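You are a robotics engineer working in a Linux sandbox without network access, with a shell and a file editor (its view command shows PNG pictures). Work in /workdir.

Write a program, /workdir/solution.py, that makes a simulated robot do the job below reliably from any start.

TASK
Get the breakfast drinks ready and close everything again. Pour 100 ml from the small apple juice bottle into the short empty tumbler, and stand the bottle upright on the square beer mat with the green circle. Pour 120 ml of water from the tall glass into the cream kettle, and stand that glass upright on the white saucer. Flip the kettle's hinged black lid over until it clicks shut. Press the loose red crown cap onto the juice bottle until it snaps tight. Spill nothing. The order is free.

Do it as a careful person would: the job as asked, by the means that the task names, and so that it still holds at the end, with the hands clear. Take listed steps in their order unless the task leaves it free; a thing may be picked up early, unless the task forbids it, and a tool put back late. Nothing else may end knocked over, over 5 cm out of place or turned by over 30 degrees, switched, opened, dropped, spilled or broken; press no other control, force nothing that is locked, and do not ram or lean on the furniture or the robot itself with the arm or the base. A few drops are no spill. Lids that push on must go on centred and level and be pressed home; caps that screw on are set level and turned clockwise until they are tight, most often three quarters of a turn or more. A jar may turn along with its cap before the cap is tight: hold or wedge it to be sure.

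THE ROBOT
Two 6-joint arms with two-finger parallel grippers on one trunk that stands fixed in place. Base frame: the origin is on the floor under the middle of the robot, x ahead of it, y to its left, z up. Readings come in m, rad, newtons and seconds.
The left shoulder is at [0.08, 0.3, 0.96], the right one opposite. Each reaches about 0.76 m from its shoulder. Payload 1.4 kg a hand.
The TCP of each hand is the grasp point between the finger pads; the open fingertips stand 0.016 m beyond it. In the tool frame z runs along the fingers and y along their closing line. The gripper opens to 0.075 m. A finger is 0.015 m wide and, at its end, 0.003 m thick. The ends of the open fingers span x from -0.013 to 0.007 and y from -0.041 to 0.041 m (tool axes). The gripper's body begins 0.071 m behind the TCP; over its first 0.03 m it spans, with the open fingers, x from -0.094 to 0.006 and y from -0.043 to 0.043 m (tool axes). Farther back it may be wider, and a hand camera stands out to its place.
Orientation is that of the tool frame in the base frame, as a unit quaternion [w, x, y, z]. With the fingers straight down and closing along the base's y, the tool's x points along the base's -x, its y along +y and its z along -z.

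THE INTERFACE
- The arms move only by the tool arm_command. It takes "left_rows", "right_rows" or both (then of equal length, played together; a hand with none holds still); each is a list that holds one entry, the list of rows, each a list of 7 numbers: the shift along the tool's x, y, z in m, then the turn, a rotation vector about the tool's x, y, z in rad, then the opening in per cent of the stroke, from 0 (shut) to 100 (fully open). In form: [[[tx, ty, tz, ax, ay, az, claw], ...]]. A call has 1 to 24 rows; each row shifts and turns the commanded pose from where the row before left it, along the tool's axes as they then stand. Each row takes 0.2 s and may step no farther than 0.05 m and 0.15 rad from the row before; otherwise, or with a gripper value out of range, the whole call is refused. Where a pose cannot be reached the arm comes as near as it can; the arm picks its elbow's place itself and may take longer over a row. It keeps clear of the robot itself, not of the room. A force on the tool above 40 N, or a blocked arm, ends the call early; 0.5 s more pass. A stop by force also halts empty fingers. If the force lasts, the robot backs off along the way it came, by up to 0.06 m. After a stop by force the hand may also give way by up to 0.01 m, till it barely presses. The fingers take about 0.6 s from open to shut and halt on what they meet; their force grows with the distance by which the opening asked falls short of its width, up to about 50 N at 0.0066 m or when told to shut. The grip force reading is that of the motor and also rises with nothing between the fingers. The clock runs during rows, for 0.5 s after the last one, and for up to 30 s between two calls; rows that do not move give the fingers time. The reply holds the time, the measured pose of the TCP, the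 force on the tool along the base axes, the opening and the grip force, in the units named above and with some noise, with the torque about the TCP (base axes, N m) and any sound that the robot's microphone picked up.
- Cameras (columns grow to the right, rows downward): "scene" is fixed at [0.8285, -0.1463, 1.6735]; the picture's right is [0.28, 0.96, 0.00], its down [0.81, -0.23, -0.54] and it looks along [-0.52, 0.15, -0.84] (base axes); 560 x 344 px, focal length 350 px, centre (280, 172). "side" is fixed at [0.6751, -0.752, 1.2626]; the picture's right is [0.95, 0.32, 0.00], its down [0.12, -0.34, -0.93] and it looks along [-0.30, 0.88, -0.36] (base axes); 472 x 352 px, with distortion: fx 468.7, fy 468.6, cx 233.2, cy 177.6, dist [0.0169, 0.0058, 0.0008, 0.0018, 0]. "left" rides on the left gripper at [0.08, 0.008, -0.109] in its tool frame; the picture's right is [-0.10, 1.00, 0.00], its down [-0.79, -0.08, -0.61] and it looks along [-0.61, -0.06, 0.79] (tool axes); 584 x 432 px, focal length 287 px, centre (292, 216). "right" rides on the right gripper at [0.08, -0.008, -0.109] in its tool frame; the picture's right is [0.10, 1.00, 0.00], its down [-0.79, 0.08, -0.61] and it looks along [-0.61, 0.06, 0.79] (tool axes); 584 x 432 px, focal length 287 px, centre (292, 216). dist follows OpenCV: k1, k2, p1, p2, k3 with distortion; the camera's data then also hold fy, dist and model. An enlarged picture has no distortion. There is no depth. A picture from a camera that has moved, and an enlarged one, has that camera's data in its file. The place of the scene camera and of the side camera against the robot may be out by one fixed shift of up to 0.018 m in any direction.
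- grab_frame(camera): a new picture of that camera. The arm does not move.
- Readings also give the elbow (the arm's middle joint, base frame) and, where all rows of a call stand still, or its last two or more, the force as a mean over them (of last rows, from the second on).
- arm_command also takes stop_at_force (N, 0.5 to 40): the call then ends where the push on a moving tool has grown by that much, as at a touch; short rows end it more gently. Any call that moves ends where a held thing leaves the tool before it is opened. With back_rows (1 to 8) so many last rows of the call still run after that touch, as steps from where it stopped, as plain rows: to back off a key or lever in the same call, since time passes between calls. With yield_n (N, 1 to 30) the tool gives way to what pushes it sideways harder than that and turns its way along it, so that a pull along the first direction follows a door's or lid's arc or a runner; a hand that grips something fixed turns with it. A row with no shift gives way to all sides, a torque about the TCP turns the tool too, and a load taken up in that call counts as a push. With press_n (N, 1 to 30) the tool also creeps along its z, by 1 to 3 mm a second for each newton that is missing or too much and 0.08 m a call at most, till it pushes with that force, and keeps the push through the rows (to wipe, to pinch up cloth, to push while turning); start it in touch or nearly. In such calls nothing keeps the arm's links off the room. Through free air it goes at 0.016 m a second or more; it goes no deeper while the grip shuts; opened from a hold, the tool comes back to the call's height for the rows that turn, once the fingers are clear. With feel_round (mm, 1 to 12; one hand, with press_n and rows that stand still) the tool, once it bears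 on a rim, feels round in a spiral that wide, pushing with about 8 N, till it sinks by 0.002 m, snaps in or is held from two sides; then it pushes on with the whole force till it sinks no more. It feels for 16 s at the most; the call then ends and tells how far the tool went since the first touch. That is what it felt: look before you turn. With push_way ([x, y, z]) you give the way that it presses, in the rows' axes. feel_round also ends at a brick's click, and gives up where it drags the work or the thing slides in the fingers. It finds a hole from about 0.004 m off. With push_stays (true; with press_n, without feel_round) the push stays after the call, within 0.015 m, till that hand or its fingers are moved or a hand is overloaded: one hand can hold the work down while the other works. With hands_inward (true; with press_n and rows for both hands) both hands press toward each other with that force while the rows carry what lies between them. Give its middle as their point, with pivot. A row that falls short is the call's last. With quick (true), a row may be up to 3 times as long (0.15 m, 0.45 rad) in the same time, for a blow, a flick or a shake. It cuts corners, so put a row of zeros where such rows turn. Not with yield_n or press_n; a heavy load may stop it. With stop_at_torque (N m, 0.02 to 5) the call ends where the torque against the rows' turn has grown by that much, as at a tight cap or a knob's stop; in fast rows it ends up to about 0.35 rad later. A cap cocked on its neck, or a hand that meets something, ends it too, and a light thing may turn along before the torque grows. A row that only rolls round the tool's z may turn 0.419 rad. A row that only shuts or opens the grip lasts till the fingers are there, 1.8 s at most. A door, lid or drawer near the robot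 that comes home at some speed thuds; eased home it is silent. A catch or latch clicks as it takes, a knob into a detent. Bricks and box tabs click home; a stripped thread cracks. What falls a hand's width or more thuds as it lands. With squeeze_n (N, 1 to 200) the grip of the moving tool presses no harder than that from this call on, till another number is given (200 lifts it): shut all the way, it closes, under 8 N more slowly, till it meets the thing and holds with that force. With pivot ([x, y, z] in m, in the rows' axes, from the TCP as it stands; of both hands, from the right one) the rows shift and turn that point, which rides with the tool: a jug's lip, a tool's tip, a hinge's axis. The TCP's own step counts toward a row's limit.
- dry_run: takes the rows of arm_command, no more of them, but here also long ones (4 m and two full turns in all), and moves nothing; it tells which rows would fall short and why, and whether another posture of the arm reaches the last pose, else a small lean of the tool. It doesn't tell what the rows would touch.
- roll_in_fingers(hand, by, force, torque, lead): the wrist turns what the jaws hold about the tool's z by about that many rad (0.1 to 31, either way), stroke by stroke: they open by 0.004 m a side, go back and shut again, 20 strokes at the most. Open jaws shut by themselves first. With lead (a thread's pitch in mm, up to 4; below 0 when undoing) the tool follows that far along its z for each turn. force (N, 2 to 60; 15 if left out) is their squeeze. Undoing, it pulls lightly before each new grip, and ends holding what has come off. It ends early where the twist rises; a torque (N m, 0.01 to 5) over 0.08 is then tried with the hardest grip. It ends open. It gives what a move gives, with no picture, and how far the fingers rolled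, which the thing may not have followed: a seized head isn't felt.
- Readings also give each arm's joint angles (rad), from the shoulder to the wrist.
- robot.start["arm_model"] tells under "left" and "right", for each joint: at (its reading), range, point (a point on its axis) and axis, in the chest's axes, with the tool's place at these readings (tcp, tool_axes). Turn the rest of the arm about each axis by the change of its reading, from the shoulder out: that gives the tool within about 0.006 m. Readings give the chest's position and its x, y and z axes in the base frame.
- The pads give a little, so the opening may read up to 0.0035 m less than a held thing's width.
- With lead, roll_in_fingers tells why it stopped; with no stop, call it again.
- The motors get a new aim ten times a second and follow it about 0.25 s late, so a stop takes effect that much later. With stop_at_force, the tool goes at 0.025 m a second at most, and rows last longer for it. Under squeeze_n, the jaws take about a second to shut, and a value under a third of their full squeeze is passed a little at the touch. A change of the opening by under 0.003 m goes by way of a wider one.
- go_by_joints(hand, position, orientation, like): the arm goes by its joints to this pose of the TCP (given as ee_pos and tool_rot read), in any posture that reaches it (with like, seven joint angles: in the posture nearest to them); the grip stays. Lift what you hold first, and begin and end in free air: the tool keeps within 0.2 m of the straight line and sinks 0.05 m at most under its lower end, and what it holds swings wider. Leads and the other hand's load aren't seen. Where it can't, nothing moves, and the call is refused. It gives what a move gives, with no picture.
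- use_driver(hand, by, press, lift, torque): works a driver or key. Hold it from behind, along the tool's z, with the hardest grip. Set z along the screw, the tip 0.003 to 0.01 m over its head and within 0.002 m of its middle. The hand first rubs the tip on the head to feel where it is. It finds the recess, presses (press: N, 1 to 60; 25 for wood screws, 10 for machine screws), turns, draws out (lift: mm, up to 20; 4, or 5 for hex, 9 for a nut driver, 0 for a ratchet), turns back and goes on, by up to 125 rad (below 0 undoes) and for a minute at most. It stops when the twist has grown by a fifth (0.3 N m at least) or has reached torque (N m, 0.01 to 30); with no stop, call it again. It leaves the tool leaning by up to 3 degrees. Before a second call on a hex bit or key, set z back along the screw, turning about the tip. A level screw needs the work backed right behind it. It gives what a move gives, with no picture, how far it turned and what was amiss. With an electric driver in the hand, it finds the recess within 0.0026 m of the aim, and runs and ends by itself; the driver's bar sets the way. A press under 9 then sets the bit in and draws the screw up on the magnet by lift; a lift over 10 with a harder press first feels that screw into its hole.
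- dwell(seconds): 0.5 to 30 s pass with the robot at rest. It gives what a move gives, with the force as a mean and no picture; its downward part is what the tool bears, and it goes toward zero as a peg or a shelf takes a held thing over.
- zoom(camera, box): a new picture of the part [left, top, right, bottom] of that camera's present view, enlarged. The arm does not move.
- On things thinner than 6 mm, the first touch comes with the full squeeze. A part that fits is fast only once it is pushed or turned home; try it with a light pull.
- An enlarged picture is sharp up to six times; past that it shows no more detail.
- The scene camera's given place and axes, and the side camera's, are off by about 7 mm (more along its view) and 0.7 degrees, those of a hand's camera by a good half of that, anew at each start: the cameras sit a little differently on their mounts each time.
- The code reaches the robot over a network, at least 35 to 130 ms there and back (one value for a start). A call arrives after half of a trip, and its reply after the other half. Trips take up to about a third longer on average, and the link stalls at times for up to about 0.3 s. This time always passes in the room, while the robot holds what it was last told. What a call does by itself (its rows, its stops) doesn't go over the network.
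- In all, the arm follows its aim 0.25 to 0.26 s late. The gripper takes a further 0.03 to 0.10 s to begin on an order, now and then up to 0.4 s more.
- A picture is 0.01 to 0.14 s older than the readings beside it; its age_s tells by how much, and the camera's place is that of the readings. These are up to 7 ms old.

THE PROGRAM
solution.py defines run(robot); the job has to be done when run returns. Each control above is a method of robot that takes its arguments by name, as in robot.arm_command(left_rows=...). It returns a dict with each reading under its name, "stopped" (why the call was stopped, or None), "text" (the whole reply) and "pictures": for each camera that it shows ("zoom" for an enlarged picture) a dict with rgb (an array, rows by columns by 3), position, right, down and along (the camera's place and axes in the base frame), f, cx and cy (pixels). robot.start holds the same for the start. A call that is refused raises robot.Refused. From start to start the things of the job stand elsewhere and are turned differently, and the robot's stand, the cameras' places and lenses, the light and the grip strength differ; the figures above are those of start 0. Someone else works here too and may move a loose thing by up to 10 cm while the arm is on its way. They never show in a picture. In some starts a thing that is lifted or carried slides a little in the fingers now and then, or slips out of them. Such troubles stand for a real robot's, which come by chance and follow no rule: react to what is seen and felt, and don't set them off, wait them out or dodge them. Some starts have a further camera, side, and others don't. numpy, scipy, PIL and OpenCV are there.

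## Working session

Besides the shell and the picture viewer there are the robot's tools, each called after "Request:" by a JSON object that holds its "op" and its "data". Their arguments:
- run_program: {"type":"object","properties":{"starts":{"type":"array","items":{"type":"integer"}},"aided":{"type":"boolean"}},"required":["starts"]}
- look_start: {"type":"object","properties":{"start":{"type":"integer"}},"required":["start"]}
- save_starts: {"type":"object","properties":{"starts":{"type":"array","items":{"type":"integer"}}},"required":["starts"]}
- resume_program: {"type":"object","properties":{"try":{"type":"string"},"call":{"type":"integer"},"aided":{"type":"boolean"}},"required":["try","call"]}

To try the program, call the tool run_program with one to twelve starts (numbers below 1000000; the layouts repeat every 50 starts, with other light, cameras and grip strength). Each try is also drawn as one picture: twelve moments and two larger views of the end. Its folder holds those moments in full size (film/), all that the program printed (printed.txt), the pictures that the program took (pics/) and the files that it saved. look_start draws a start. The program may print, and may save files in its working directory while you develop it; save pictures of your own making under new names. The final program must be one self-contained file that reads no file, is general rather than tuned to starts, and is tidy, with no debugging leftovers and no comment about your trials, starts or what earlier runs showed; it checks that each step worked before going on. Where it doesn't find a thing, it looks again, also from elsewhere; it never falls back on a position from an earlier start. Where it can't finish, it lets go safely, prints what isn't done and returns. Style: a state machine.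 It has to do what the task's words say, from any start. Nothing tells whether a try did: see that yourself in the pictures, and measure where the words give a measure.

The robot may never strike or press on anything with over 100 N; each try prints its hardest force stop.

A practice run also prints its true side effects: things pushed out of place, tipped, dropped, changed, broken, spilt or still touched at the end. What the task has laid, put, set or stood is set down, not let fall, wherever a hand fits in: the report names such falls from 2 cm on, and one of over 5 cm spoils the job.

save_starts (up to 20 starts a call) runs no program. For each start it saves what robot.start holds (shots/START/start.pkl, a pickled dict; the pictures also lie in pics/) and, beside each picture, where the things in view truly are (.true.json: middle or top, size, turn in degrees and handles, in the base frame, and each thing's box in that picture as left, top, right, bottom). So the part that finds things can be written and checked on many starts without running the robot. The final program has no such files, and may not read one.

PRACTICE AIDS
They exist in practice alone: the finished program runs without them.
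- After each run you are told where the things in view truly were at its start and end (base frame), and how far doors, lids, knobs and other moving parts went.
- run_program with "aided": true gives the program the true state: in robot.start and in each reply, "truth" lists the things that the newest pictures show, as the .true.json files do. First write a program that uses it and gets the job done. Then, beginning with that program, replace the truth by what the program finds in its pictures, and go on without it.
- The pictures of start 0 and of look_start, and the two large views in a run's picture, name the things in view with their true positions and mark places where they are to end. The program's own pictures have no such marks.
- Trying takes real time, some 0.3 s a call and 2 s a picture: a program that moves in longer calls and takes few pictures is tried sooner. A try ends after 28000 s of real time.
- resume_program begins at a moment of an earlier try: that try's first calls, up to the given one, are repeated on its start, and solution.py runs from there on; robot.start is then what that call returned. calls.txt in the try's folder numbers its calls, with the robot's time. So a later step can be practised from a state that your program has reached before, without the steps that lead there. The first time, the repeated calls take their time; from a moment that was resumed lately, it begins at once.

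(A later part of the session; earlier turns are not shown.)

```bash
cd /workdir; cat src/h_job.py
```

```text
# ---------------------------------------------------------------------------------------------------------------
# The job, as a state machine: each state does one step, checks it and returns the next state.
# ---------------------------------------------------------------------------------------------------------------

SHORTFALL, LEAST_PULSE, GAUGE_ERROR = 6.0, 9.0, 4.0
RUN_UP, CUT_OFF, CAUTION = rad(8), rad(7.2), 0.85
MOST_PULSES, MOST_TROUBLES, MOST_STEPS = 6, 6, 60
MOST_RISE = 0.009
PRESSES = (2, 4, 6, 8, 10, 12, 14, 16)
CAP_NUDGES = (0.0, 0.0, 0.001, -0.001)
NEEDS = {"bottle": "survey", "glass": "survey", "cap": "bottle", "lid": "glass"}


@dataclass
class Drink:
    """One pour of the job. It is made in pulses, with a look at the level after each.

    A trickle would cling to the vessel's wall, so a pulse sets in at once, keeps up an even flow (ml a second) and is
    cut off. pulse holds the tilts of the last pulse till its outcome has been measured; way and tool tell in which
    direction it was made and how the hand stood for it.
    """

    vessel: str
    receiver: str
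    stand: str
    amount: float
    first_pulse: float
    ready_tilt: float
    most_tilt: float
    flow: float
    content: float = None
    poured: float = 0.0
    pulses: int = 0
    pulse: np.ndarray = None
    tilt_error: float = 0.0
    way: float = None
    tool: np.ndarray = None
    checked: bool = False
    placings: int = 0

    @property
    def unmeasured(self):
        return self.pulse is not None

    @property
    def expected(self):
        """What should have been poured in all, with any pulse that is still to be measured."""
        return self.poured + (self.outflow(self.pulse, self.tilt_error)[-1] if self.unmeasured else 0.0)

    @property
    def wanting(self):
        return self.amount - self.poured > SHORTFALL and self.pulses < MOST_PULSES

    @property
    def leeway(self):
        """How far the vessel may stand off the middle of its stand; more is allowed once it has been set anew."""
        return np.interp(self.placings, [1, 3], [0.009, 0.017])

    @property
    def left(self):
        return self.content - self.poured

    @property
    def weight(self):
        return EMPTY_WEIGHTS[self.vessel] + 0.0098 * self.left

    @property
    def start_tilt(self):
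        return max(self.ready_tilt, VESSELS[self.vessel].onset(self.left) - self.tilt_error - RUN_UP)

    def outflow(self, tilts, error):
        """The millilitres that have run out at the end of each row, with the rows going from one tilt to the next."""
        fine = np.interp(np.arange(0.25, len(tilts) - 0.9, 0.25), np.arange(len(tilts)), tilts)
        return VESSELS[self.vessel].poured(self.left, fine + error, ROW_TIME / 4)[3::4]

    def next_pulse(self, tool):
        """The tilts, from row to row, that let out what is wanted next, or less if the hand stands in a new way."""
        wanted = self.first_pulse
        if self.pulses:
            steady = gap_between(tool, self.tool)[1] < rad(1)
            wanted = max((self.amount - self.poured) * (1 if steady else CAUTION), LEAST_PULSE)
        rows = int(np.clip(round(wanted / self.flow / ROW_TIME), 3, 16))
        onsets = VESSELS[self.vessel].onset(self.left - np.linspace(0, wanted, rows)) - self.tilt_error

        def tilts(lead):
            flowing, raised = np.minimum(onsets + lead, self.most_tilt), self.ready_tilt - Pour.LOWERING
            return np.r_[np.linspace(self.start_tilt, flowing[0], 4)[:-1], flowing[:-1],
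                         np.arange(flowing[-1], raised, -CUT_OFF), raised]

        leads = rad(np.arange(0, 16, 0.5))
        return tilts(np.interp(wanted, [self.outflow(tilts(lead), self.tilt_error)[-1] for lead in leads], leads))

    def learn(self, poured):
        """Takes in what a look showed to have been poured in all, and the error of the tilt that explains it."""
        errors = self.tilt_error + rad(np.linspace(-3, 3, 13))
        error = np.interp(poured - self.poured, [self.outflow(self.pulse, error)[-1] for error in errors], errors)
        self.tilt_error += (error - self.tilt_error) * (0.8 if self.pulses == 1 else 0.35)
        self.poured, self.pulse, self.checked = poured, None, False


class Job:
    def __init__(self, robot):
        self.arms = {hand: Arm(robot, hand) for hand in SIDE}
        self.table = Table(robot, self.arms)
        self.drinks = {
            "bottle": Drink("bottle", "tumbler", "mat", amount=100, first_pulse=72, flow=24,
                            ready_tilt=rad(69), most_tilt=rad(96)),
            "glass": Drink("glass", "kettle", "saucer", amount=120, first_pulse=90, flow=28,
                           ready_tilt=rad(54), most_tilt=rad(85))}
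        self.to_do, self.part = ["survey", "bottle", "cap", "glass", "lid"], "survey"
        self.steps, self.troubles = Counter(), Counter()
        self.arm, self.presses = self.arms["left"], 0
        self.drink = self.pour = self.source = self.mouth = None

    def run(self):
        state = self.withdraw
        while state:
            say('STATE', state.__name__, self.part, 't', LAST.get('time'))
            self.steps[self.part] += 1
            try:
                if self.steps[self.part] % MOST_STEPS == 0:
                    raise Trouble("it makes no headway")
                state = state()
            except (Trouble, ValueError, self.table.robot.Refused) as trouble:
                say('TROUBLE', repr(trouble), __import__('traceback').format_exc() if isinstance(trouble, ValueError) else '')
                print(f"Trouble with the {self.part}: {trouble}")
                self.troubles[self.part] += 1
                if state in (self.recover, self.clear_hands):
                    self.table.doubted.clear()
                state = self.recover if self.troubles[self.part] <= MOST_TROUBLES + 2 else self.finish

    def done(self):
        """Ticks off the present part. Once a drink has been closed, its vessel is to be looked at a last time."""
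        self.to_do.remove(self.part)
        if NEEDS.get(self.part) in self.drinks.keys() - self.to_do:
            self.to_do.append(NEEDS[self.part])
        return self.clear_hands

    def withdraw(self):
        for arm in self.arms.values():
            arm.opening = 0.0
            arm.follow([shifted(arm.goal, [-0.08, 0, 0.1]), arm.chain.tool(PARKED[arm.hand])])
            arm.hop(arm.goal)
        return self.survey

    def survey(self):
        self.table.survey(rad(3) * (self.troubles["survey"] % 3))
        for name, drink in self.drinks.items():
            drink.content = self.table.gauge(name, (drink.amount, np.inf), least=1, most=3)
            if drink.content is None:
                raise Trouble(f"the level in the {name} is not to be seen")
        self.order_parts()
        return self.done()

    def order_parts(self):
        """Begins with the drink after which both have more room."""
        table, merits = self.table, {}
        things = dict(table.things)
        for first, second in (("bottle", "glass"), ("glass", "bottle")):
            merit = plan_transfer(table, self.drinks[first])[0]
            table.things[first] = pose(table.seat(self.drinks[first].stand))
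            table.lid_angle = 0.0 if first == "glass" else LID_OPEN
            both = [merit, plan_transfer(table, self.drinks[second])[0]]
            say('   order', first, mm(both))
            merits[first] = min(both) + 0.2 * sum(both)
            table.things, table.lid_angle = dict(things), LID_OPEN
        if merits["glass"] > merits["bottle"]:
            self.to_do = ["survey", "glass", "lid", "bottle", "cap"]

    def clear_hands(self):
        for arm in self.arms.values():
            way_out, arm.way_out = arm.way_out, None
            if way_out is not None:
                arm.follow([shifted(arm.goal, way_out)], speed=0.07)
        for arm in self.arms.values():
            self.table.park(arm)
        return self.choose

    def choose(self):
        """Takes the next part that can be done; a troublesome one waits for the others, and at last is given up."""
        hopeful = [part for part in self.to_do if self.troubles[part] < MOST_TROUBLES]
        begun = [name for name, drink in self.drinks.items() if drink.pulses]
        awaited = [part for part in self.to_do if part in hopeful or part not in begun]
        parts = [part for part in hopeful if NEEDS.get(part) not in awaited]
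        if not parts:
            return self.finish
        self.part = min(parts, key=lambda part: self.troubles[part] // 3)
        return {"survey": self.survey, "cap": self.take_cap, "lid": self.shut_lid}.get(self.part, self.check_drink)

    def reach_for(self, name, tool, away, opening):
        """Brings the open hand nearly to a grip on a thing, with looks on the way. Tells whether it is still there."""
        arm, table = self.arm, self.table
        arm.opening = opening
        if table.approach(arm, shifted(tool, away), name):
            return False
        arm.way_out = away
        arm.follow([shifted(tool, 0.15 * away)], speed=0.07)
        arm.settle()
        return not table.confirm(name)

    def grasp(self, name, grip):
        """Shuts the fingers on a standing thing, which that brings into the middle between them."""
        arm, opening = self.arm, self.arm.opening
        arm.open_to(0.0)
        say('   grasp', name, 'width', arm.width, 'tool err', mm(arm.tool[:3, 3] - arm.goal[:3, 3]))
        if abs(arm.width - GRIP_WIDTHS[name]) > 0.005:
            arm.open_to(opening)
            self.table.doubted.add(name)
            raise Trouble(f"the fingers did not close on the {name}")
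        self.source = self.table.things.pop(name)[:3, 3]
        grip = np.linalg.inv(arm.tool) @ pose(self.source, rot_about(2, bearing((arm.tool @ grip)[:3, 0])))
        grip[1, 3] = -grip[1, 2] * (0.08 if name in VESSELS else 0.0)
        arm.hold(name, grip)

    def set_down(self, place):
        """Lowers what the hand holds onto a place till that bears it, and lets go."""
        arm = self.arm
        tool = standing_tools(place, arm.grip, bearing((arm.goal @ arm.grip)[:3, 0]))
        for height in (0.04, 0.025, 0.01):
            arm.hop(shifted(tool, height * UP))
        if arm.borne > 0.7 * arm.weight:
            arm.settle(0.003)
        for share in (0.6, 0.5, 0.0):
            arm.hop(shifted(tool, -0.002 * UP), share * arm.weight)
        say('   down: tool err', mm(arm.tool[:3, 3] - tool[:3, 3]), 'true err', true_error(arm.held, arm.tool @ arm.grip, True))
        self.let_go(place[2])

    def let_go(self, height):
        arm, name = self.arm, self.arm.held
        self.table.note(name, pose([*(arm.tool @ arm.grip)[:2, 3], height]))
        arm.held = None
        arm.open_to(STROKE if name in VESSELS else CAP_OPENING)
        arm.relax()

    def check_drink(self):
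        """A drink is done when enough has been poured and its vessel stands in the middle of its stand."""
        table = self.table
        drink = self.drink = self.drinks[self.part]
        table.review([drink.vessel])
        if drink.unmeasured:
            self.measure(looks=3)
        if drink.unmeasured:
            raise Trouble("the level is not to be seen")
        if not drink.wanting and not drink.checked:
            poured = self.read_poured(drink.poured + np.array([-45, 45]), least=2, most=3)
            say('   CHECKED', drink.vessel, poured, 'was %.1f' % drink.poured)
            drink.checked = True
            if poured is not None:
                drink.poured = poured if abs(poured - drink.poured) > 2 * GAUGE_ERROR else (poured + drink.poured) / 2
        off_centre = np.linalg.norm((table.place(drink.vessel) - table.place(drink.stand))[:2])
        say('   standing off by', mm([off_centre]), 'true', true_error(drink.vessel, table.things[drink.stand]))
        return self.take_vessel if drink.wanting or off_centre > drink.leeway else self.done()

    def take_vessel(self):
        table, drink, name = self.table, self.drink, self.part
        if drink.wanting:
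            table.confirm(drink.receiver)
        merit, hand, grip = plan_transfer(table, drink)
        say('   plan', name, hand, mm([merit]), mm(np.linalg.inv(grip)[:3, 3]), 'pitch %.0f' % np.degrees(np.arcsin(-grip[2, 2])))
        if merit < LEAST_MERIT:
            raise Trouble(f"no room to handle the {name}")
        self.arm, self.pour, place = self.arms[hand], None, table.place(name)
        tool, away, _ = plan_stand(table.space(hand, [name] + table.under(place)), name, place, grip)
        if not self.reach_for(name, tool, away, STROKE):
            return self.clear_hands
        self.arm.follow([tool], speed=0.03)
        self.arm.settle()
        self.grasp(name, grip)
        drink.tilt_error = max(drink.tilt_error, 0.0)
        return self.lift_vessel

    def lift_vessel(self):
        """Lifts in short steps. A hand that springs up beyond its goal has lost its load."""
        arm, weight, standing = self.arm, self.drink.weight, self.arm.goal
        arm.reset_trim()
        arm.hop(standing, weight / 2)
        for height in (0.005, 0.02, 0.04, HOVER):
            arm.hop(shifted(standing, height * UP), weight)
            say('      lift', height, 'borne %.1f of %.1f' % (arm.borne, weight), 'tool err', mm(arm.tool[:3, 3] - arm.goal[:3, 3]), 'true err', true_error(arm.held, arm.tool @ arm.grip, True))
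            if arm.tool[2, 3] - arm.goal[2, 3] > MOST_RISE:
                arm.report_slip()
        self.check_grip()
        arm.way_out = None
        return self.carry_to_receiver if self.drink.wanting else self.carry_to_stand

    def check_grip(self):
        self.table.check_grip(self.arm, self.drink.content - self.drink.expected)

    def pouring_tools(self, tilts):
        return self.pour.vessel_pose(np.asarray(tilts, float)) @ np.linalg.inv(self.arm.grip)

    def tilt_between(self, first, last):
        self.arm.follow(self.pouring_tools(np.linspace(first, last, 12)), speed=0.1, spin=0.4)

    def carry_to_receiver(self):
        arm, table, drink = self.arm, self.table, self.drink
        table.review()
        self.pour = plan_pour(table.space(arm.hand), drink, table.place(drink.receiver), arm.grip, self.pour)
        say('   pour plan', mm([self.pour.merit]), 'way/turn', np.degrees([self.pour.way, self.pour.turn]).round(), mm([self.pour.gap, self.pour.aside]))
        if self.pour.merit < 2 * LEAST_MERIT:
            raise Trouble(f"no room to pour into the {drink.receiver}")
        table.travel(arm, self.pouring_tools([0])[0])
        return self.pour_pulse

    def pour_pulse(self):
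        arm, table, drink = self.arm, self.table, self.drink
        raised = drink.ready_tilt - Pour.LOWERING
        if table.confirm(drink.receiver):
            return self.carry_to_receiver
        self.tilt_between(0, raised)
        try:
            if not table.confirm(drink.receiver, needed=False):
                self.tip(raised)
        finally:
            self.tilt_between(raised, 0)
        former_grip = arm.grip
        self.check_grip()
        if drink.unmeasured:
            true_poses = self.pour.vessel_pose(drink.pulse) @ np.linalg.inv(former_grip) @ arm.grip
            drink.pulse = np.arccos(true_poses[:, 2, 2])
            self.measure(looks=0)
        return self.carry_to_stand if drink.unmeasured or not drink.wanting else self.carry_to_receiver

    def tip(self, raised):
        arm, drink = self.arm, self.drink
        steps = round((drink.start_tilt - raised) / rad(4))
        for tool in self.pouring_tools(np.linspace(raised, drink.start_tilt, steps + 1)[1:]):
            arm.hop(tool)
        say('   before ready: tool err', mm(arm.tool[:3, 3] - arm.goal[:3, 3]), 'tilt miss %.2f' % np.degrees(np.arccos((arm.tool @ arm.grip)[2, 2]) - drink.start_tilt))
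        arm.settle(0.0, 1)
        arm.settle(0.005, 2)
        say('   ready: tool err', mm(arm.tool[:3, 3] - arm.goal[:3, 3]), 'tilt miss %.2f' % np.degrees(np.arccos((arm.tool @ arm.grip)[2, 2]) - drink.start_tilt), 'true err', true_error(drink.vessel, self.table.pose_of(drink.vessel), True))
        tool = self.pouring_tools([drink.ready_tilt])[0]
        drink.pulse, drink.pulses = drink.next_pulse(tool), drink.pulses + 1
        drink.way, drink.tool = self.pour.way, tool
        outflow = drink.outflow(drink.pulse, drink.tilt_error)
        say('   PULSE', drink.vessel, 'start %.1f peak %.2f rows %d error %.2f expect %.1f from %.1f' % (np.degrees(drink.start_tilt), np.degrees(drink.pulse.max()), len(outflow), np.degrees(drink.tilt_error), outflow[-1], drink.left))
        arm.send(arm.aims_for(self.pouring_tools(drink.pulse[1:]), arm.weight - 0.0098 * outflow))

    def read_poured(self, span, least, most):
        """How much has been poured, or None: juice as it stands in the tumbler, water by what the glass has left."""
        drink = self.drink
        if drink.receiver == "tumbler":
            return self.table.gauge(drink.receiver, span, least, most)
        left = self.table.gauge(drink.vessel, drink.content - span[::-1], least, most)
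        return None if left is None else drink.content - left

    def measure(self, looks):
        """Reads the outcome of the last pulse, with up to so many looks by an idle hand."""
        drink, expected = self.drink, self.drink.expected
        self.arm.rest(1.0)
        poured = self.read_poured(np.array([max(drink.poured - 10, expected - 55), expected + 55]), 0, looks)
        if poured is not None:
            drink.learn(poured)
            say('   POURED', drink.vessel, '%.1f (expected %.1f) error now %.2f' % (poured, expected, np.degrees(drink.tilt_error)))

    def hover_over(self, place, least_merit=-np.inf):
        """Carries the vessel to above a place from which the hand can get away."""
        arm, table = self.arm, self.table
        tool, way_out, merit = plan_stand(table.space(arm.hand, table.under(place)), arm.held, place, arm.grip)
        say('   stand plan', mm([merit]))
        if merit < least_merit:
            raise Trouble(f"no room to set the {arm.held} down")
        table.travel(arm, shifted(tool, HOVER * UP))
        arm.way_out = way_out

    def carry_to_stand(self):
        table, drink = self.table, self.drink
        table.review()
        self.hover_over(table.seat(drink.stand), 2 * LEAST_MERIT)
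        self.check_grip()
        if drink.unmeasured:
            self.measure(looks=2)
        if drink.wanting and not drink.unmeasured:
            return self.carry_to_receiver
        if table.confirm(drink.stand):
            return self.carry_to_stand
        self.set_down(table.seat(drink.stand))
        drink.placings += 1
        return self.clear_hands

    def take_cap(self):
        table = self.table
        table.review(["cap", "bottle"])
        merit, hand, grip = plan_capping(table)
        say('   cap plan', hand, mm([merit]), 'pitch %.0f' % np.degrees(np.arccos(-grip[2, 2])))
        if merit < 0:
            raise Trouble("no room to handle the cap")
        arm = self.arm = self.arms[hand]
        tool = plan_cap(table.space(hand, ["cap"]), table.place("cap"), grip)[0]
        if not self.reach_for("cap", tool, 0.05 * UP, CAP_OPENING):
            return self.clear_hands
        tool = shifted(tool, self.centre_on_cap())
        arm.follow([tool], speed=0.03)
        self.grasp("cap", grip)
        self.find_cap_in_hand([0.008, 0.005, 0])
        arm.follow([shifted(tool, 0.05 * UP)], speed=0.06)
        arm.way_out, self.presses = None, 0
        return self.carry_cap

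    def centre_on_cap(self):
        """Moves the open fingers to over where the hand's own camera shows the cap; returns that shift."""
        arm, table = self.arm, self.table
        views = table.close_views("cap", [arm.hand])
        frame, agreement, _ = table.locate("cap", views, table.place("cap"), (0.012, 0.012))
        shift = frame[:3, 3] - table.place("cap")
        if agreement < 0.5 or np.linalg.norm(shift) < 0.004:
            return np.zeros(3)
        table.note("cap", frame)
        arm.follow([shifted(arm.goal, shift)], speed=0.03)
        arm.settle()
        return shift

    def find_cap_in_hand(self, reach):
        arm, held = self.arm, self.table.pose_of("cap")
        views = self.table.views_round([arm.hand], held[:3, 3], 0.035)
        for view in views:
            view.robot_balls = NO_BALLS
        views += [stencil(view, "cap") for view in views]
        frame, agreement, _ = fit(views, partial(outline, "cap"), held, [*reach, 0, 0, 0], finest=0.0002)
        say('      cap in hand', dump('cap', views=views, held=held, reach=reach, tool=arm.tool, frame=frame), mm((np.linalg.inv(held) @ frame)[:3, 3]), 'q %.2f' % agreement, 'grip', mm((np.linalg.inv(arm.tool) @ frame)[:3, 3]), 'err', true_error('cap', frame, True))
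        if agreement < 0.4:
            raise Trouble("the cap does not sit well in the fingers")
        arm.grip = np.linalg.inv(arm.tool) @ frame

    def carry_cap(self):
        arm, table = self.arm, self.table
        mouth = table.place("bottle") + VESSELS["bottle"].height * UP
        tool, merit = plan_cap(table.space(arm.hand, ["bottle"]), mouth, arm.grip)
        if merit < 0:
            raise Trouble("no room to set the cap on")
        table.travel(arm, shifted(tool, 0.045 * UP))
        arm.settle()
        if table.confirm("bottle"):
            return self.carry_cap
        self.mouth = mouth
        self.find_cap_in_hand([0, 0.002, 0.005])
        return self.aim_cap

    def aim_cap(self):
        """Brings the cap over the mouth. The hand's camera sees both, so its own errors cancel."""
        arm, table = self.arm, self.table
        for height, reach in ((0.032, 0.01), (0.022, 0.003)):
            self.lower_cap(height)
            views = table.views_round([arm.hand], self.mouth, 0.035)
            cap = np.array([[*table.pose_of("cap")[:3, 3] + CAP_HEIGHT / 2 * UP, CAP_RADIUS + 0.001]])
            frame, agreement, _ = fit(views, mouth_ring, pose(self.mouth), [reach, reach, 0, 0, 0, 0], cap, 0.0002)
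            say('      mouth', dump('mouth', views=views, before=self.mouth, frame=frame, cap=table.pose_of('cap'), tool=arm.tool), mm(frame[:3, 3] - self.mouth), 'q %.2f' % agreement, 'err', true_error('bottle', frame), 'cap err', true_error('cap', table.pose_of('cap'), True))
            if agreement < 0.45:
                table.doubted.add("bottle")
                raise Trouble("the bottle's mouth is not to be seen")
            self.mouth = frame[:3, 3]
        self.mouth = self.mouth + CAP_NUDGES[self.presses] * table.pose_of("cap")[:3, 0]
        for height in (0.014, 0.009, 0.005):
            self.lower_cap(height)
        for _ in range(4):
            if self.lower_cap(0.003) < 0.0005:
                break
        return self.press_cap

    def lower_cap(self, height):
        """Takes the cap to a height over the mouth; returns how far to the side of it that leaves the cap."""
        arm = self.arm
        arm.rebase()
        arm.follow([shifted(arm.goal, self.mouth + height * UP - self.table.pose_of("cap")[:3, 3])], speed=0.02)
        say('      lower', height, 'model', mm(self.table.pose_of('cap')[:3, 3] - self.mouth), 'true cap-mouth', cap_offset())
        return np.linalg.norm((self.table.pose_of("cap")[:3, 3] - self.mouth)[:2])

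    def press_cap(self):
        """Presses harder and harder till the cap snaps.

        If it met the mouth at another height than thought, it may have been aimed amiss; then it is pressed less
        hard, and aimed anew with that height.
        """
        arm, table = self.arm, self.table
        arm.heard, arm.way_out = "", 0.04 * UP
        self.lower_cap(-0.006)
        touch = table.pose_of("cap")[:3, 3]
        for force in PRESSES:
            arm.follow([arm.goal], weight=-force)
            moved = table.pose_of("cap")[:3, 3] - touch
            say('      press', force, 'model', mm(moved), 'true cap-mouth', cap_offset())
            amiss = force >= 12 and abs(touch[2] - self.mouth[2]) > 0.0012 and moved[2] > -0.003
            if "snap" in arm.heard or amiss or np.linalg.norm(moved[:2]) > 0.006:
                break
        arm.follow([arm.goal], weight=0.0)
        if "snap" in arm.heard:
            arm.held = None
            arm.open_to(CAP_OPENING)
            arm.relax()
            say('   capped', cap_offset())
            return self.done()
        self.mouth, self.presses = np.r_[self.mouth[:2], touch[2]], self.presses + 1
        arm.follow([shifted(arm.goal, 0.048 * UP)], speed=0.04)
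        if self.presses == len(CAP_NUDGES):
            raise Trouble("the cap does not snap on")
        self.find_cap_in_hand([0.004, 0.002, 0])
        return self.aim_cap

    def shut_lid(self):
        table = self.table
        table.review(["kettle"])
        kettle = table.things["kettle"]
        options = [(*plan_lid(table.space(hand, ["lid"]), kettle), arm) for hand, arm in self.arms.items()]
        choice, merit, arm = max(options, key=lambda option: option[1])
        say('   lid plan', arm.hand, mm([o[1] for o in options]))
        if merit < -0.01:
            raise Trouble("no room to shut the lid")
        self.arm, arm.opening = arm, 0.0
        if table.approach(arm, lid_stroke(kettle, choice, LID_BEHIND), "kettle"):
            return self.clear_hands
        arm.heard, angle = "", LID_BEHIND
        for lower, force in ((rad(40), 0), (rad(15), 0), (0, 0), (0, 4), (0, 10)):
            arm.follow(lid_stroke(kettle, choice[None], np.linspace(angle, lower, 12)), speed=0.06, weight=-force)
            arm.rest()
            angle = lower
            if "click" in arm.heard:
                break
        arm.follow([arm.goal], weight=0.0)
        arm.follow(lid_stroke(kettle, choice[None], np.linspace(angle, rad(70), 8)), speed=0.1)
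        if "click" not in arm.heard:
            raise Trouble("the lid did not click")
        table.lid_angle = 0.0
        return self.done()

    def recover(self):
        """Lets go safely of whatever is held, so that its part can be tried again."""
        arm, table = self.arm, self.table
        if arm.held and arm.slipped:
            arm.rest(1.5)
            say('   slipped: width %.1f borne %.1f of %.1f' % (1e3 * arm.width, arm.borne, arm.weight), true_error(arm.held, arm.tool @ arm.grip, True))
            if arm.width < 0.004 or (arm.held in VESSELS and arm.borne < arm.weight / 2):
                self.let_go(self.source[2])
        for name in sorted(table.doubted) if arm.held else []:
            table.seek(name)
        if arm.held in VESSELS:
            if arm.width < arm.first_width - NARROWING:
                heights, radii = VESSELS[arm.held].outer[:1:-1].T
                slide = np.interp(arm.width / 2 + 0.001, radii, heights) - np.linalg.inv(arm.grip)[2, 3]
                arm.grip = arm.grip @ pose(-slide * UP)
            self.put_back()
        elif arm.held:
            arm.follow([shifted(arm.goal, 0.03 * UP)], speed=0.05, weight=0.0)
            table.travel(arm, shifted(plan_cap(table.space(arm.hand), self.source, arm.grip)[0], 0.05 * UP))
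            arm.way_out = 0.05 * UP
            self.set_down(self.source)
        return self.clear_hands

    def put_back(self):
        """Stands the vessel where it was taken from, or on its stand if there is no way back."""
        place = self.source
        try:
            self.hover_over(place, 2 * LEAST_MERIT)
        except Trouble:
            place = self.table.seat(self.drink.stand)
            self.hover_over(place)
        self.set_down(place)

    def finish(self):
        print("Not done: " + ", ".join(self.to_do) if self.to_do else "All done.")
        for drink in self.drinks.values():
            print(f"Poured {drink.poured:.0f} ml of {drink.amount} ml into the {drink.receiver}.")


def run(robot):
    robot = Rec(robot)
    Job(robot).run()
```

```bash
cd /workdir; sed -n 1,110p src/c_planning.py; cat src/d_arm.py
```

```text
# ---------------------------------------------------------------------------------------------------------------
# Planning: every choice of a pose or a path is the one with the most room to things, robot and joint limits.
# ---------------------------------------------------------------------------------------------------------------

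AMPLE, TIGHT, LEAST_MERIT = 0.035, 0.006, -0.02
GRIP_DEPTH = 0.005
APPROACH = 0.085
HOVER = 0.06
DROOP = 0.045
CLUTTER_HEIGHT = 0.15
ROBOT_POSTS = [[-0.05, 0, 0.035, 0, 2, 0], [0.06, 0.3, 0.05, 0, 0.99, 0], [0.06, -0.3, 0.05, 0, 0.99, 0]]
GRIPS = {"bottle": [(15, 0.084), (21, 0.082), (27, 0.084), (32, 0.088)],
         "glass": [(20, 0.08), (27, 0.08), (10, 0.11), (15, 0.095), (25, 0.095), (35, 0.1), (45, 0.11)]}
CAP_PITCHES = rad([0, 12, 20])
CAP_OPENING = 0.05


def balls_in_hand(name, grip):
    """The balls of a vessel in the tool frame; grip is the vessel's pose in that frame."""
    balls = VESSELS[name].balls()
    return np.column_stack([apply(grip, balls[:, :3]), balls[:, 3]])


def post_distance(centres, radii, posts):
    posts = np.asarray(posts, np.float32)
    centres = centres.astype(np.float32)[..., None, :]
    out = np.hypot(centres[..., 0] - posts[:, 0], centres[..., 1] - posts[:, 1]) - posts[:, 2]
    over = np.maximum(posts[:, 3] - centres[..., 2], centres[..., 2] - posts[:, 4])
    distance = np.hypot(np.maximum(out, 0), np.maximum(over, 0)) + np.minimum(np.maximum(out, over), 0) - posts[:, 5]
    return (distance.min(-1) - radii).min(-1)


class Space:
    """What one arm has to keep clear of. The table beyond x = far counts as cluttered."""

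    def __init__(self, chain, posts, far):
        self.chain, self.posts, self.far = chain, ROBOT_POSTS + posts, far

    def room(self, tools, balls, load=NO_BALLS, resting=False, reaching_down=0):
        """Least distance for each tool pose. A resting load and the first few balls may touch the table."""
        joints, slack = self.chain.solve(tools.reshape(-1, 4, 4))
        room = np.minimum(slack * 0.2, 0.1)
        on_tool = np.vstack([balls, load])
        reachable = np.flatnonzero(slack > 0)
        for part in np.array_split(reachable, len(reachable) // 300 + 1):
            centres, radii = self.chain.balls(joints[part], on_tool)
            x, y, z = np.moveaxis(centres, -1, 0)
            floor = z - TABLE_Z
            floor[:, :reaching_down] = 1
            if resting:
                floor[:, len(balls):len(on_tool)] = 1
            crossbar = np.hypot(np.maximum(x - 0.15, 0), np.maximum(z - 0.865, 0))
            clutter = np.maximum(np.minimum(self.far - x, 0.65 - np.abs(y)), z - TABLE_Z - CLUTTER_HEIGHT)
            fixed = (np.minimum.reduce([floor + 0.008, crossbar, clutter + 0.01]) - radii).min(-1)
            shoulder, elbow, _, _ = self.chain.links(joints[part])
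            along = unit(elbow - shoulder)[:, None]
            offset = centres[:, :len(on_tool)] - shoulder[:, None]
            offset -= along * np.clip((offset * along).sum(-1, keepdims=True), 0, UPPER_ARM)
            own = (np.linalg.norm(offset, axis=-1) - on_tool[:, 3]).min(-1) - 0.045
            room[part] = np.minimum.reduce([room[part], fixed, own, post_distance(centres, radii, self.posts)])
        return room.reshape(tools.shape[:-2])

    def route(self, start, goal, balls, load=NO_BALLS):
        """The poses of a short, free path, or None. With a load the tool goes straight and turns about the vertical."""
        rng, level = np.random.default_rng(0), len(load) > 0
        ends = self.room(np.array([start, goal]), balls, load)

        def poses_of(corners):
            if level:
                return densify(corners, 0.015, 0.1)
            joints = self.chain.joints(np.array(corners))
            counts = (np.abs(np.diff(joints, axis=0)) @ [30, 30, 25, 15, 12, 8]).astype(int) + 2
            return self.chain.tool(np.vstack([np.linspace(a, b, n) for a, b, n in zip(joints, joints[1:], counts)]))

        def shortfall(poses):
            wanted = np.full(len(poses), 0.03)
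            for end, room in zip((start, goal), ends):
                distance, angle = gap_between(poses, end)
                wanted = np.minimum(wanted, room - 0.003 + 0.15 * (distance + 0.1 * angle))
            if np.abs(np.diff(self.chain.joints(poses), axis=0)).max(initial=0) > 0.6:
                return 1.0
            return (wanted - self.room(poses, balls, load)).max()

        def raised(frame, height):
            return shifted(frame, UP * max(0, height - frame[2, 3]))

        heights = max(start[2, 3], goal[2, 3]) + np.array([0, 0.04, 0.08, 0.13, 0.19])
        paths = [[start, goal]] + [[start, raised(start, h), raised(goal, h), goal] for h in heights]
        middles = blend(start, goal, rng.uniform(0.1, 0.9, 800))
        turns = rng.normal(0, 0.45, (800, 3)) * (UP if level else 1)
        middles = pose(middles[:, :3, 3] + rng.normal([-0.03, 0, 0.06], [0.1, 0.1, 0.07], (800, 3)),
                       rot(turns) @ middles[:, :3, :3])
        for middle in middles[self.room(middles, balls, load) > 0.03][:90]:
            first, last = (raised(end, min(middle[2, 3], end[2, 3] + rng.uniform(-0.1, 0.25))) for end in (start, goal))
            paths.append([start, first, middle, last, goal])
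        paths.sort(key=lambda path: np.dot([1, 0.1], np.sum(gap_between(np.array(path[:-1]), np.array(path[1:])), 1)))
        best, least = None, 0.018
        reachable = (path for path in paths if self.chain.solve(np.array(path[1:-1] or [goal]))[1].min() > 0)
        for poses in map(poses_of, reachable):
            lack = shortfall(poses)
            if lack <= 0:
                return poses
            if lack < least:
                best, least = poses, lack
        return best


def worth(room):


# ---------------------------------------------------------------------------------------------------------------
# Driving an arm. Its joints are springs with friction, so each command leads the goal by the sag that the load will
# cause and by the drag of each joint that has to move.
# ---------------------------------------------------------------------------------------------------------------

SAG = 1 / np.array([80.0, 80.0, 80.0, 10.0, 10.0, 10.0])
FLEX = np.array([0.001, 0.001, 0.001, 0.006, 0.012, 0.012])
DRAG = rad([0.17, 0.5, 0.27, 0.2, 0.27, 0.24])
ROW_TIME, ROW_STEP, ROW_TURN, MOST_ROWS = 0.2, 0.048, 0.145, 24
NARROWING, LEAST_SQUEEZE = 0.005, 10.0
PARKED = {"left": rad([48, -27, 110, 70, -4, 7]), "right": rad([-48, -27, 110, 70, 4, -7])}


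class Trouble(Exception):
    """A step cannot go on as planned."""


class Arm:
    """One arm with its gripper.

    goal and tool: where the tool should be and where it truly is; aim and reading: the same as the robot has them.
    """

    def __init__(self, robot, hand):
        self.robot, self.hand = robot, hand
        self.chain = self.nominal = Chain(hand)
        self.opening, self.trim, self.drag, self.sense = STROKE, np.zeros(6), DRAG, np.zeros(6)
        self.held = self.grip = self.first_grip = self.first_width = self.way_out = None
        self.weight, self.slipped, self.heard = 0.0, False, ""
        self.take(robot.start)
        self.goal = self.aim = self.reading

    def take(self, reply):
        w, x, y, z = reply[self.hand + "_tool_rot"]
        self.reading = pose(reply[self.hand + "_ee_pos"], Rotation.from_quat([x, y, z, w]).as_matrix())
        self.motors, self.width = self.nominal.joints(self.reading), reply[self.hand + "_width"]
        self.posture, self.squeeze = list(reply[self.hand + "_joint angles"]), reply[self.hand + "_finger_force"]
        self.heard += " ".join(line for line in reply["text"].splitlines() if "heard" in line)

    def feel_grip(self):
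        if self.held and (self.squeeze < LEAST_SQUEEZE or self.width < self.first_width - NARROWING):
            self.report_slip()

    def hold(self, name, grip):
        self.held, self.grip, self.first_grip, self.first_width, self.slipped = name, grip, grip, self.width, False

    def report_slip(self):
        if not self.slipped:
            self.slipped = True
            raise Trouble(f"the {self.held} slipped in the fingers")

    @property
    def load_point(self):
        return apply(self.grip, [0.065 * UP])[0] if self.held in VESSELS else np.array([0, 0, FINGER_END])

    @property
    def joints(self):
        return self.motors - self.weight * FLEX * self.chain.lever_arms(self.motors, self.load_point)

    @property
    def tool(self):
        return self.chain.tool(self.joints)

    @property
    def parked(self):
        return np.abs(self.chain.joints(self.goal) - PARKED[self.hand]).max() < 0.01

    @property
    def borne(self):
        """The weight that the hand truly bears, by how far the joints hang under their aim."""
        give = SAG * self.chain.lever_arms(self.joints, self.load_point)
        return (self.nominal.joints(self.aim) - self.drag * self.sense - self.motors) @ give / (give @ give)

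    def use(self, chain):
        self.goal, self.chain = chain.tool(self.chain.joints(self.goal)), chain

    def balls(self):
        return hand_balls(max(self.width, self.opening))

    def load(self):
        return balls_in_hand(self.held, self.grip) if self.held in VESSELS else NO_BALLS

    def body(self, load):
        """Balls in the base frame that cover the arm as it stands."""
        return np.column_stack(self.chain.balls(self.joints, np.vstack([hand_balls(self.width), load])))

    def aims_for(self, goals, weights):
        joints = self.chain.joints(goals)
        lead = self.trim + np.reshape(weights, (-1, 1)) * self.chain.lever_arms(joints, self.load_point) * (SAG + FLEX)
        for row, move in zip(lead, np.diff(joints, axis=0, prepend=self.chain.joints(self.goal)[None])):
            self.sense = np.clip(self.sense + move / 0.0005, -1, 1)
            row += self.drag * self.sense
        self.goal, self.weight = goals[-1], weights[-1]
        return self.nominal.tool(np.clip(joints + lead, JOINT_LOW, JOINT_HIGH))

    def send(self, aims):
        """Rows to these aims. The robot may take the sag under a load for a block; then it is given its aim again."""
        aims, at, blocks = densify(np.concatenate([[self.aim], aims]), ROW_STEP, ROW_TURN), 0, 0
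        while at < len(aims) - 1:
            part = aims[at:at + MOST_ROWS + 1]
            steps = np.linalg.inv(part[:-1]) @ part[1:]
            claw = np.full(len(steps), 100 * self.opening / STROKE)
            rows = np.column_stack([steps[:, :3, 3], rotvec(steps[:, :3, :3]), claw])
            reply = self.robot.arm_command(**{self.hand + "_rows": [rows.tolist()]})
            blocked = re.search(r"row (\d+).*blocked", reply["stopped"] or "")
            at += int(blocked[1]) if blocked else len(rows)
            self.aim = aims[at]
            self.take(reply)
            if blocked and self.weight > 0 and blocks < 2:
                blocks += 1
                self.go_to(self.aim)
            elif reply["stopped"]:
                self.goal, self.aim = self.tool, self.reading
                self.hop(self.goal)
                raise Trouble(reply["stopped"])
        self.feel_grip()

    def go_to(self, aim):
        x, y, z, w = Rotation.from_matrix(aim[:3, :3]).as_quat().tolist()
        reply = self.robot.go_by_joints(hand=self.hand, position=aim[:3, 3].tolist(), orientation=[w, x, y, z],
                                        like=self.posture)
        self.aim = aim
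        self.take(reply)

    def hop(self, goal, weight=None):
        """A short move that gives the robot its aim outright, where rows only tell how the aim changes."""
        aims = self.aims_for(goal[None], [self.weight if weight is None else weight])
        try:
            self.go_to(aims[0])
        except self.robot.Refused:
            self.send(aims)
        self.feel_grip()

    def relax(self):
        """Stays where it is, with no load."""
        self.weight = 0.0
        self.reset_trim()
        self.hop(self.tool)

    def follow(self, path, speed=0.2, spin=0.6, weight=None):
        """Goes smoothly from the present goal through the poses, while the load changes to the given weight."""
        path = np.concatenate([[self.goal], path])
        first, last = self.weight, self.weight if weight is None else weight
        distance, angle = gap_between(path[:-1], path[1:])
        marks = np.r_[0, np.cumsum(np.maximum(distance / speed, angle / spin) / ROW_TIME + 1e-6)]
        marks *= max(1, abs(last - first) / marks[-1])
        calls = int(np.ceil(marks[-1] / 21))
        length = marks[-1] / calls
        count = int(np.ceil(length)) + (2 if length > 1.5 else 0)
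        ease = np.minimum(1, np.minimum(np.arange(1, count + 1), np.arange(count, 0, -1)) / 3)
        for call in range(calls):
            done = length * (call + np.cumsum(ease) / ease.sum())
            at = np.interp(done, marks, np.arange(len(path)))
            index = np.minimum(at.astype(int), len(path) - 2)
            goals = blend(path[index], path[index + 1], at - index)
            self.send(self.aims_for(goals, first + (last - first) * done / marks[-1]))

    def travel(self, path):
        self.reset_trim()
        self.follow(path, *((0.14, 0.5) if self.held in VESSELS else (0.2, 0.68)))

    def swing_to(self, joints):
        self.follow(self.chain.tool(np.linspace(self.chain.joints(self.goal), joints, 20)[1:]), spin=0.68)

    def rebase(self):
        """Takes the present pose as the goal, and learns from the miss how far each joint has to be led."""
        miss = self.chain.joints(self.goal) - self.joints
        lead = self.trim + self.drag * self.sense + miss
        self.drag = np.clip(self.drag + miss * self.sense / 2, DRAG / 4, DRAG)
        self.trim, self.goal = lead - self.drag * self.sense, self.tool

    def reset_trim(self):
        self.trim, self.drag = np.zeros(6), DRAG

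    def settle(self, within=0.002, tries=3):
        goal = self.goal
        for _ in range(tries):
            distance, angle = gap_between(goal, self.tool)
            if distance < within and angle < 0.01:
                break
            self.rebase()
            self.hop(goal)

    def rest(self, seconds=0.5):
        self.take(self.robot.dwell(seconds=seconds))
        self.feel_grip()

    def open_to(self, opening):
        self.opening = opening
        self.send([self.aim] * 4)
```

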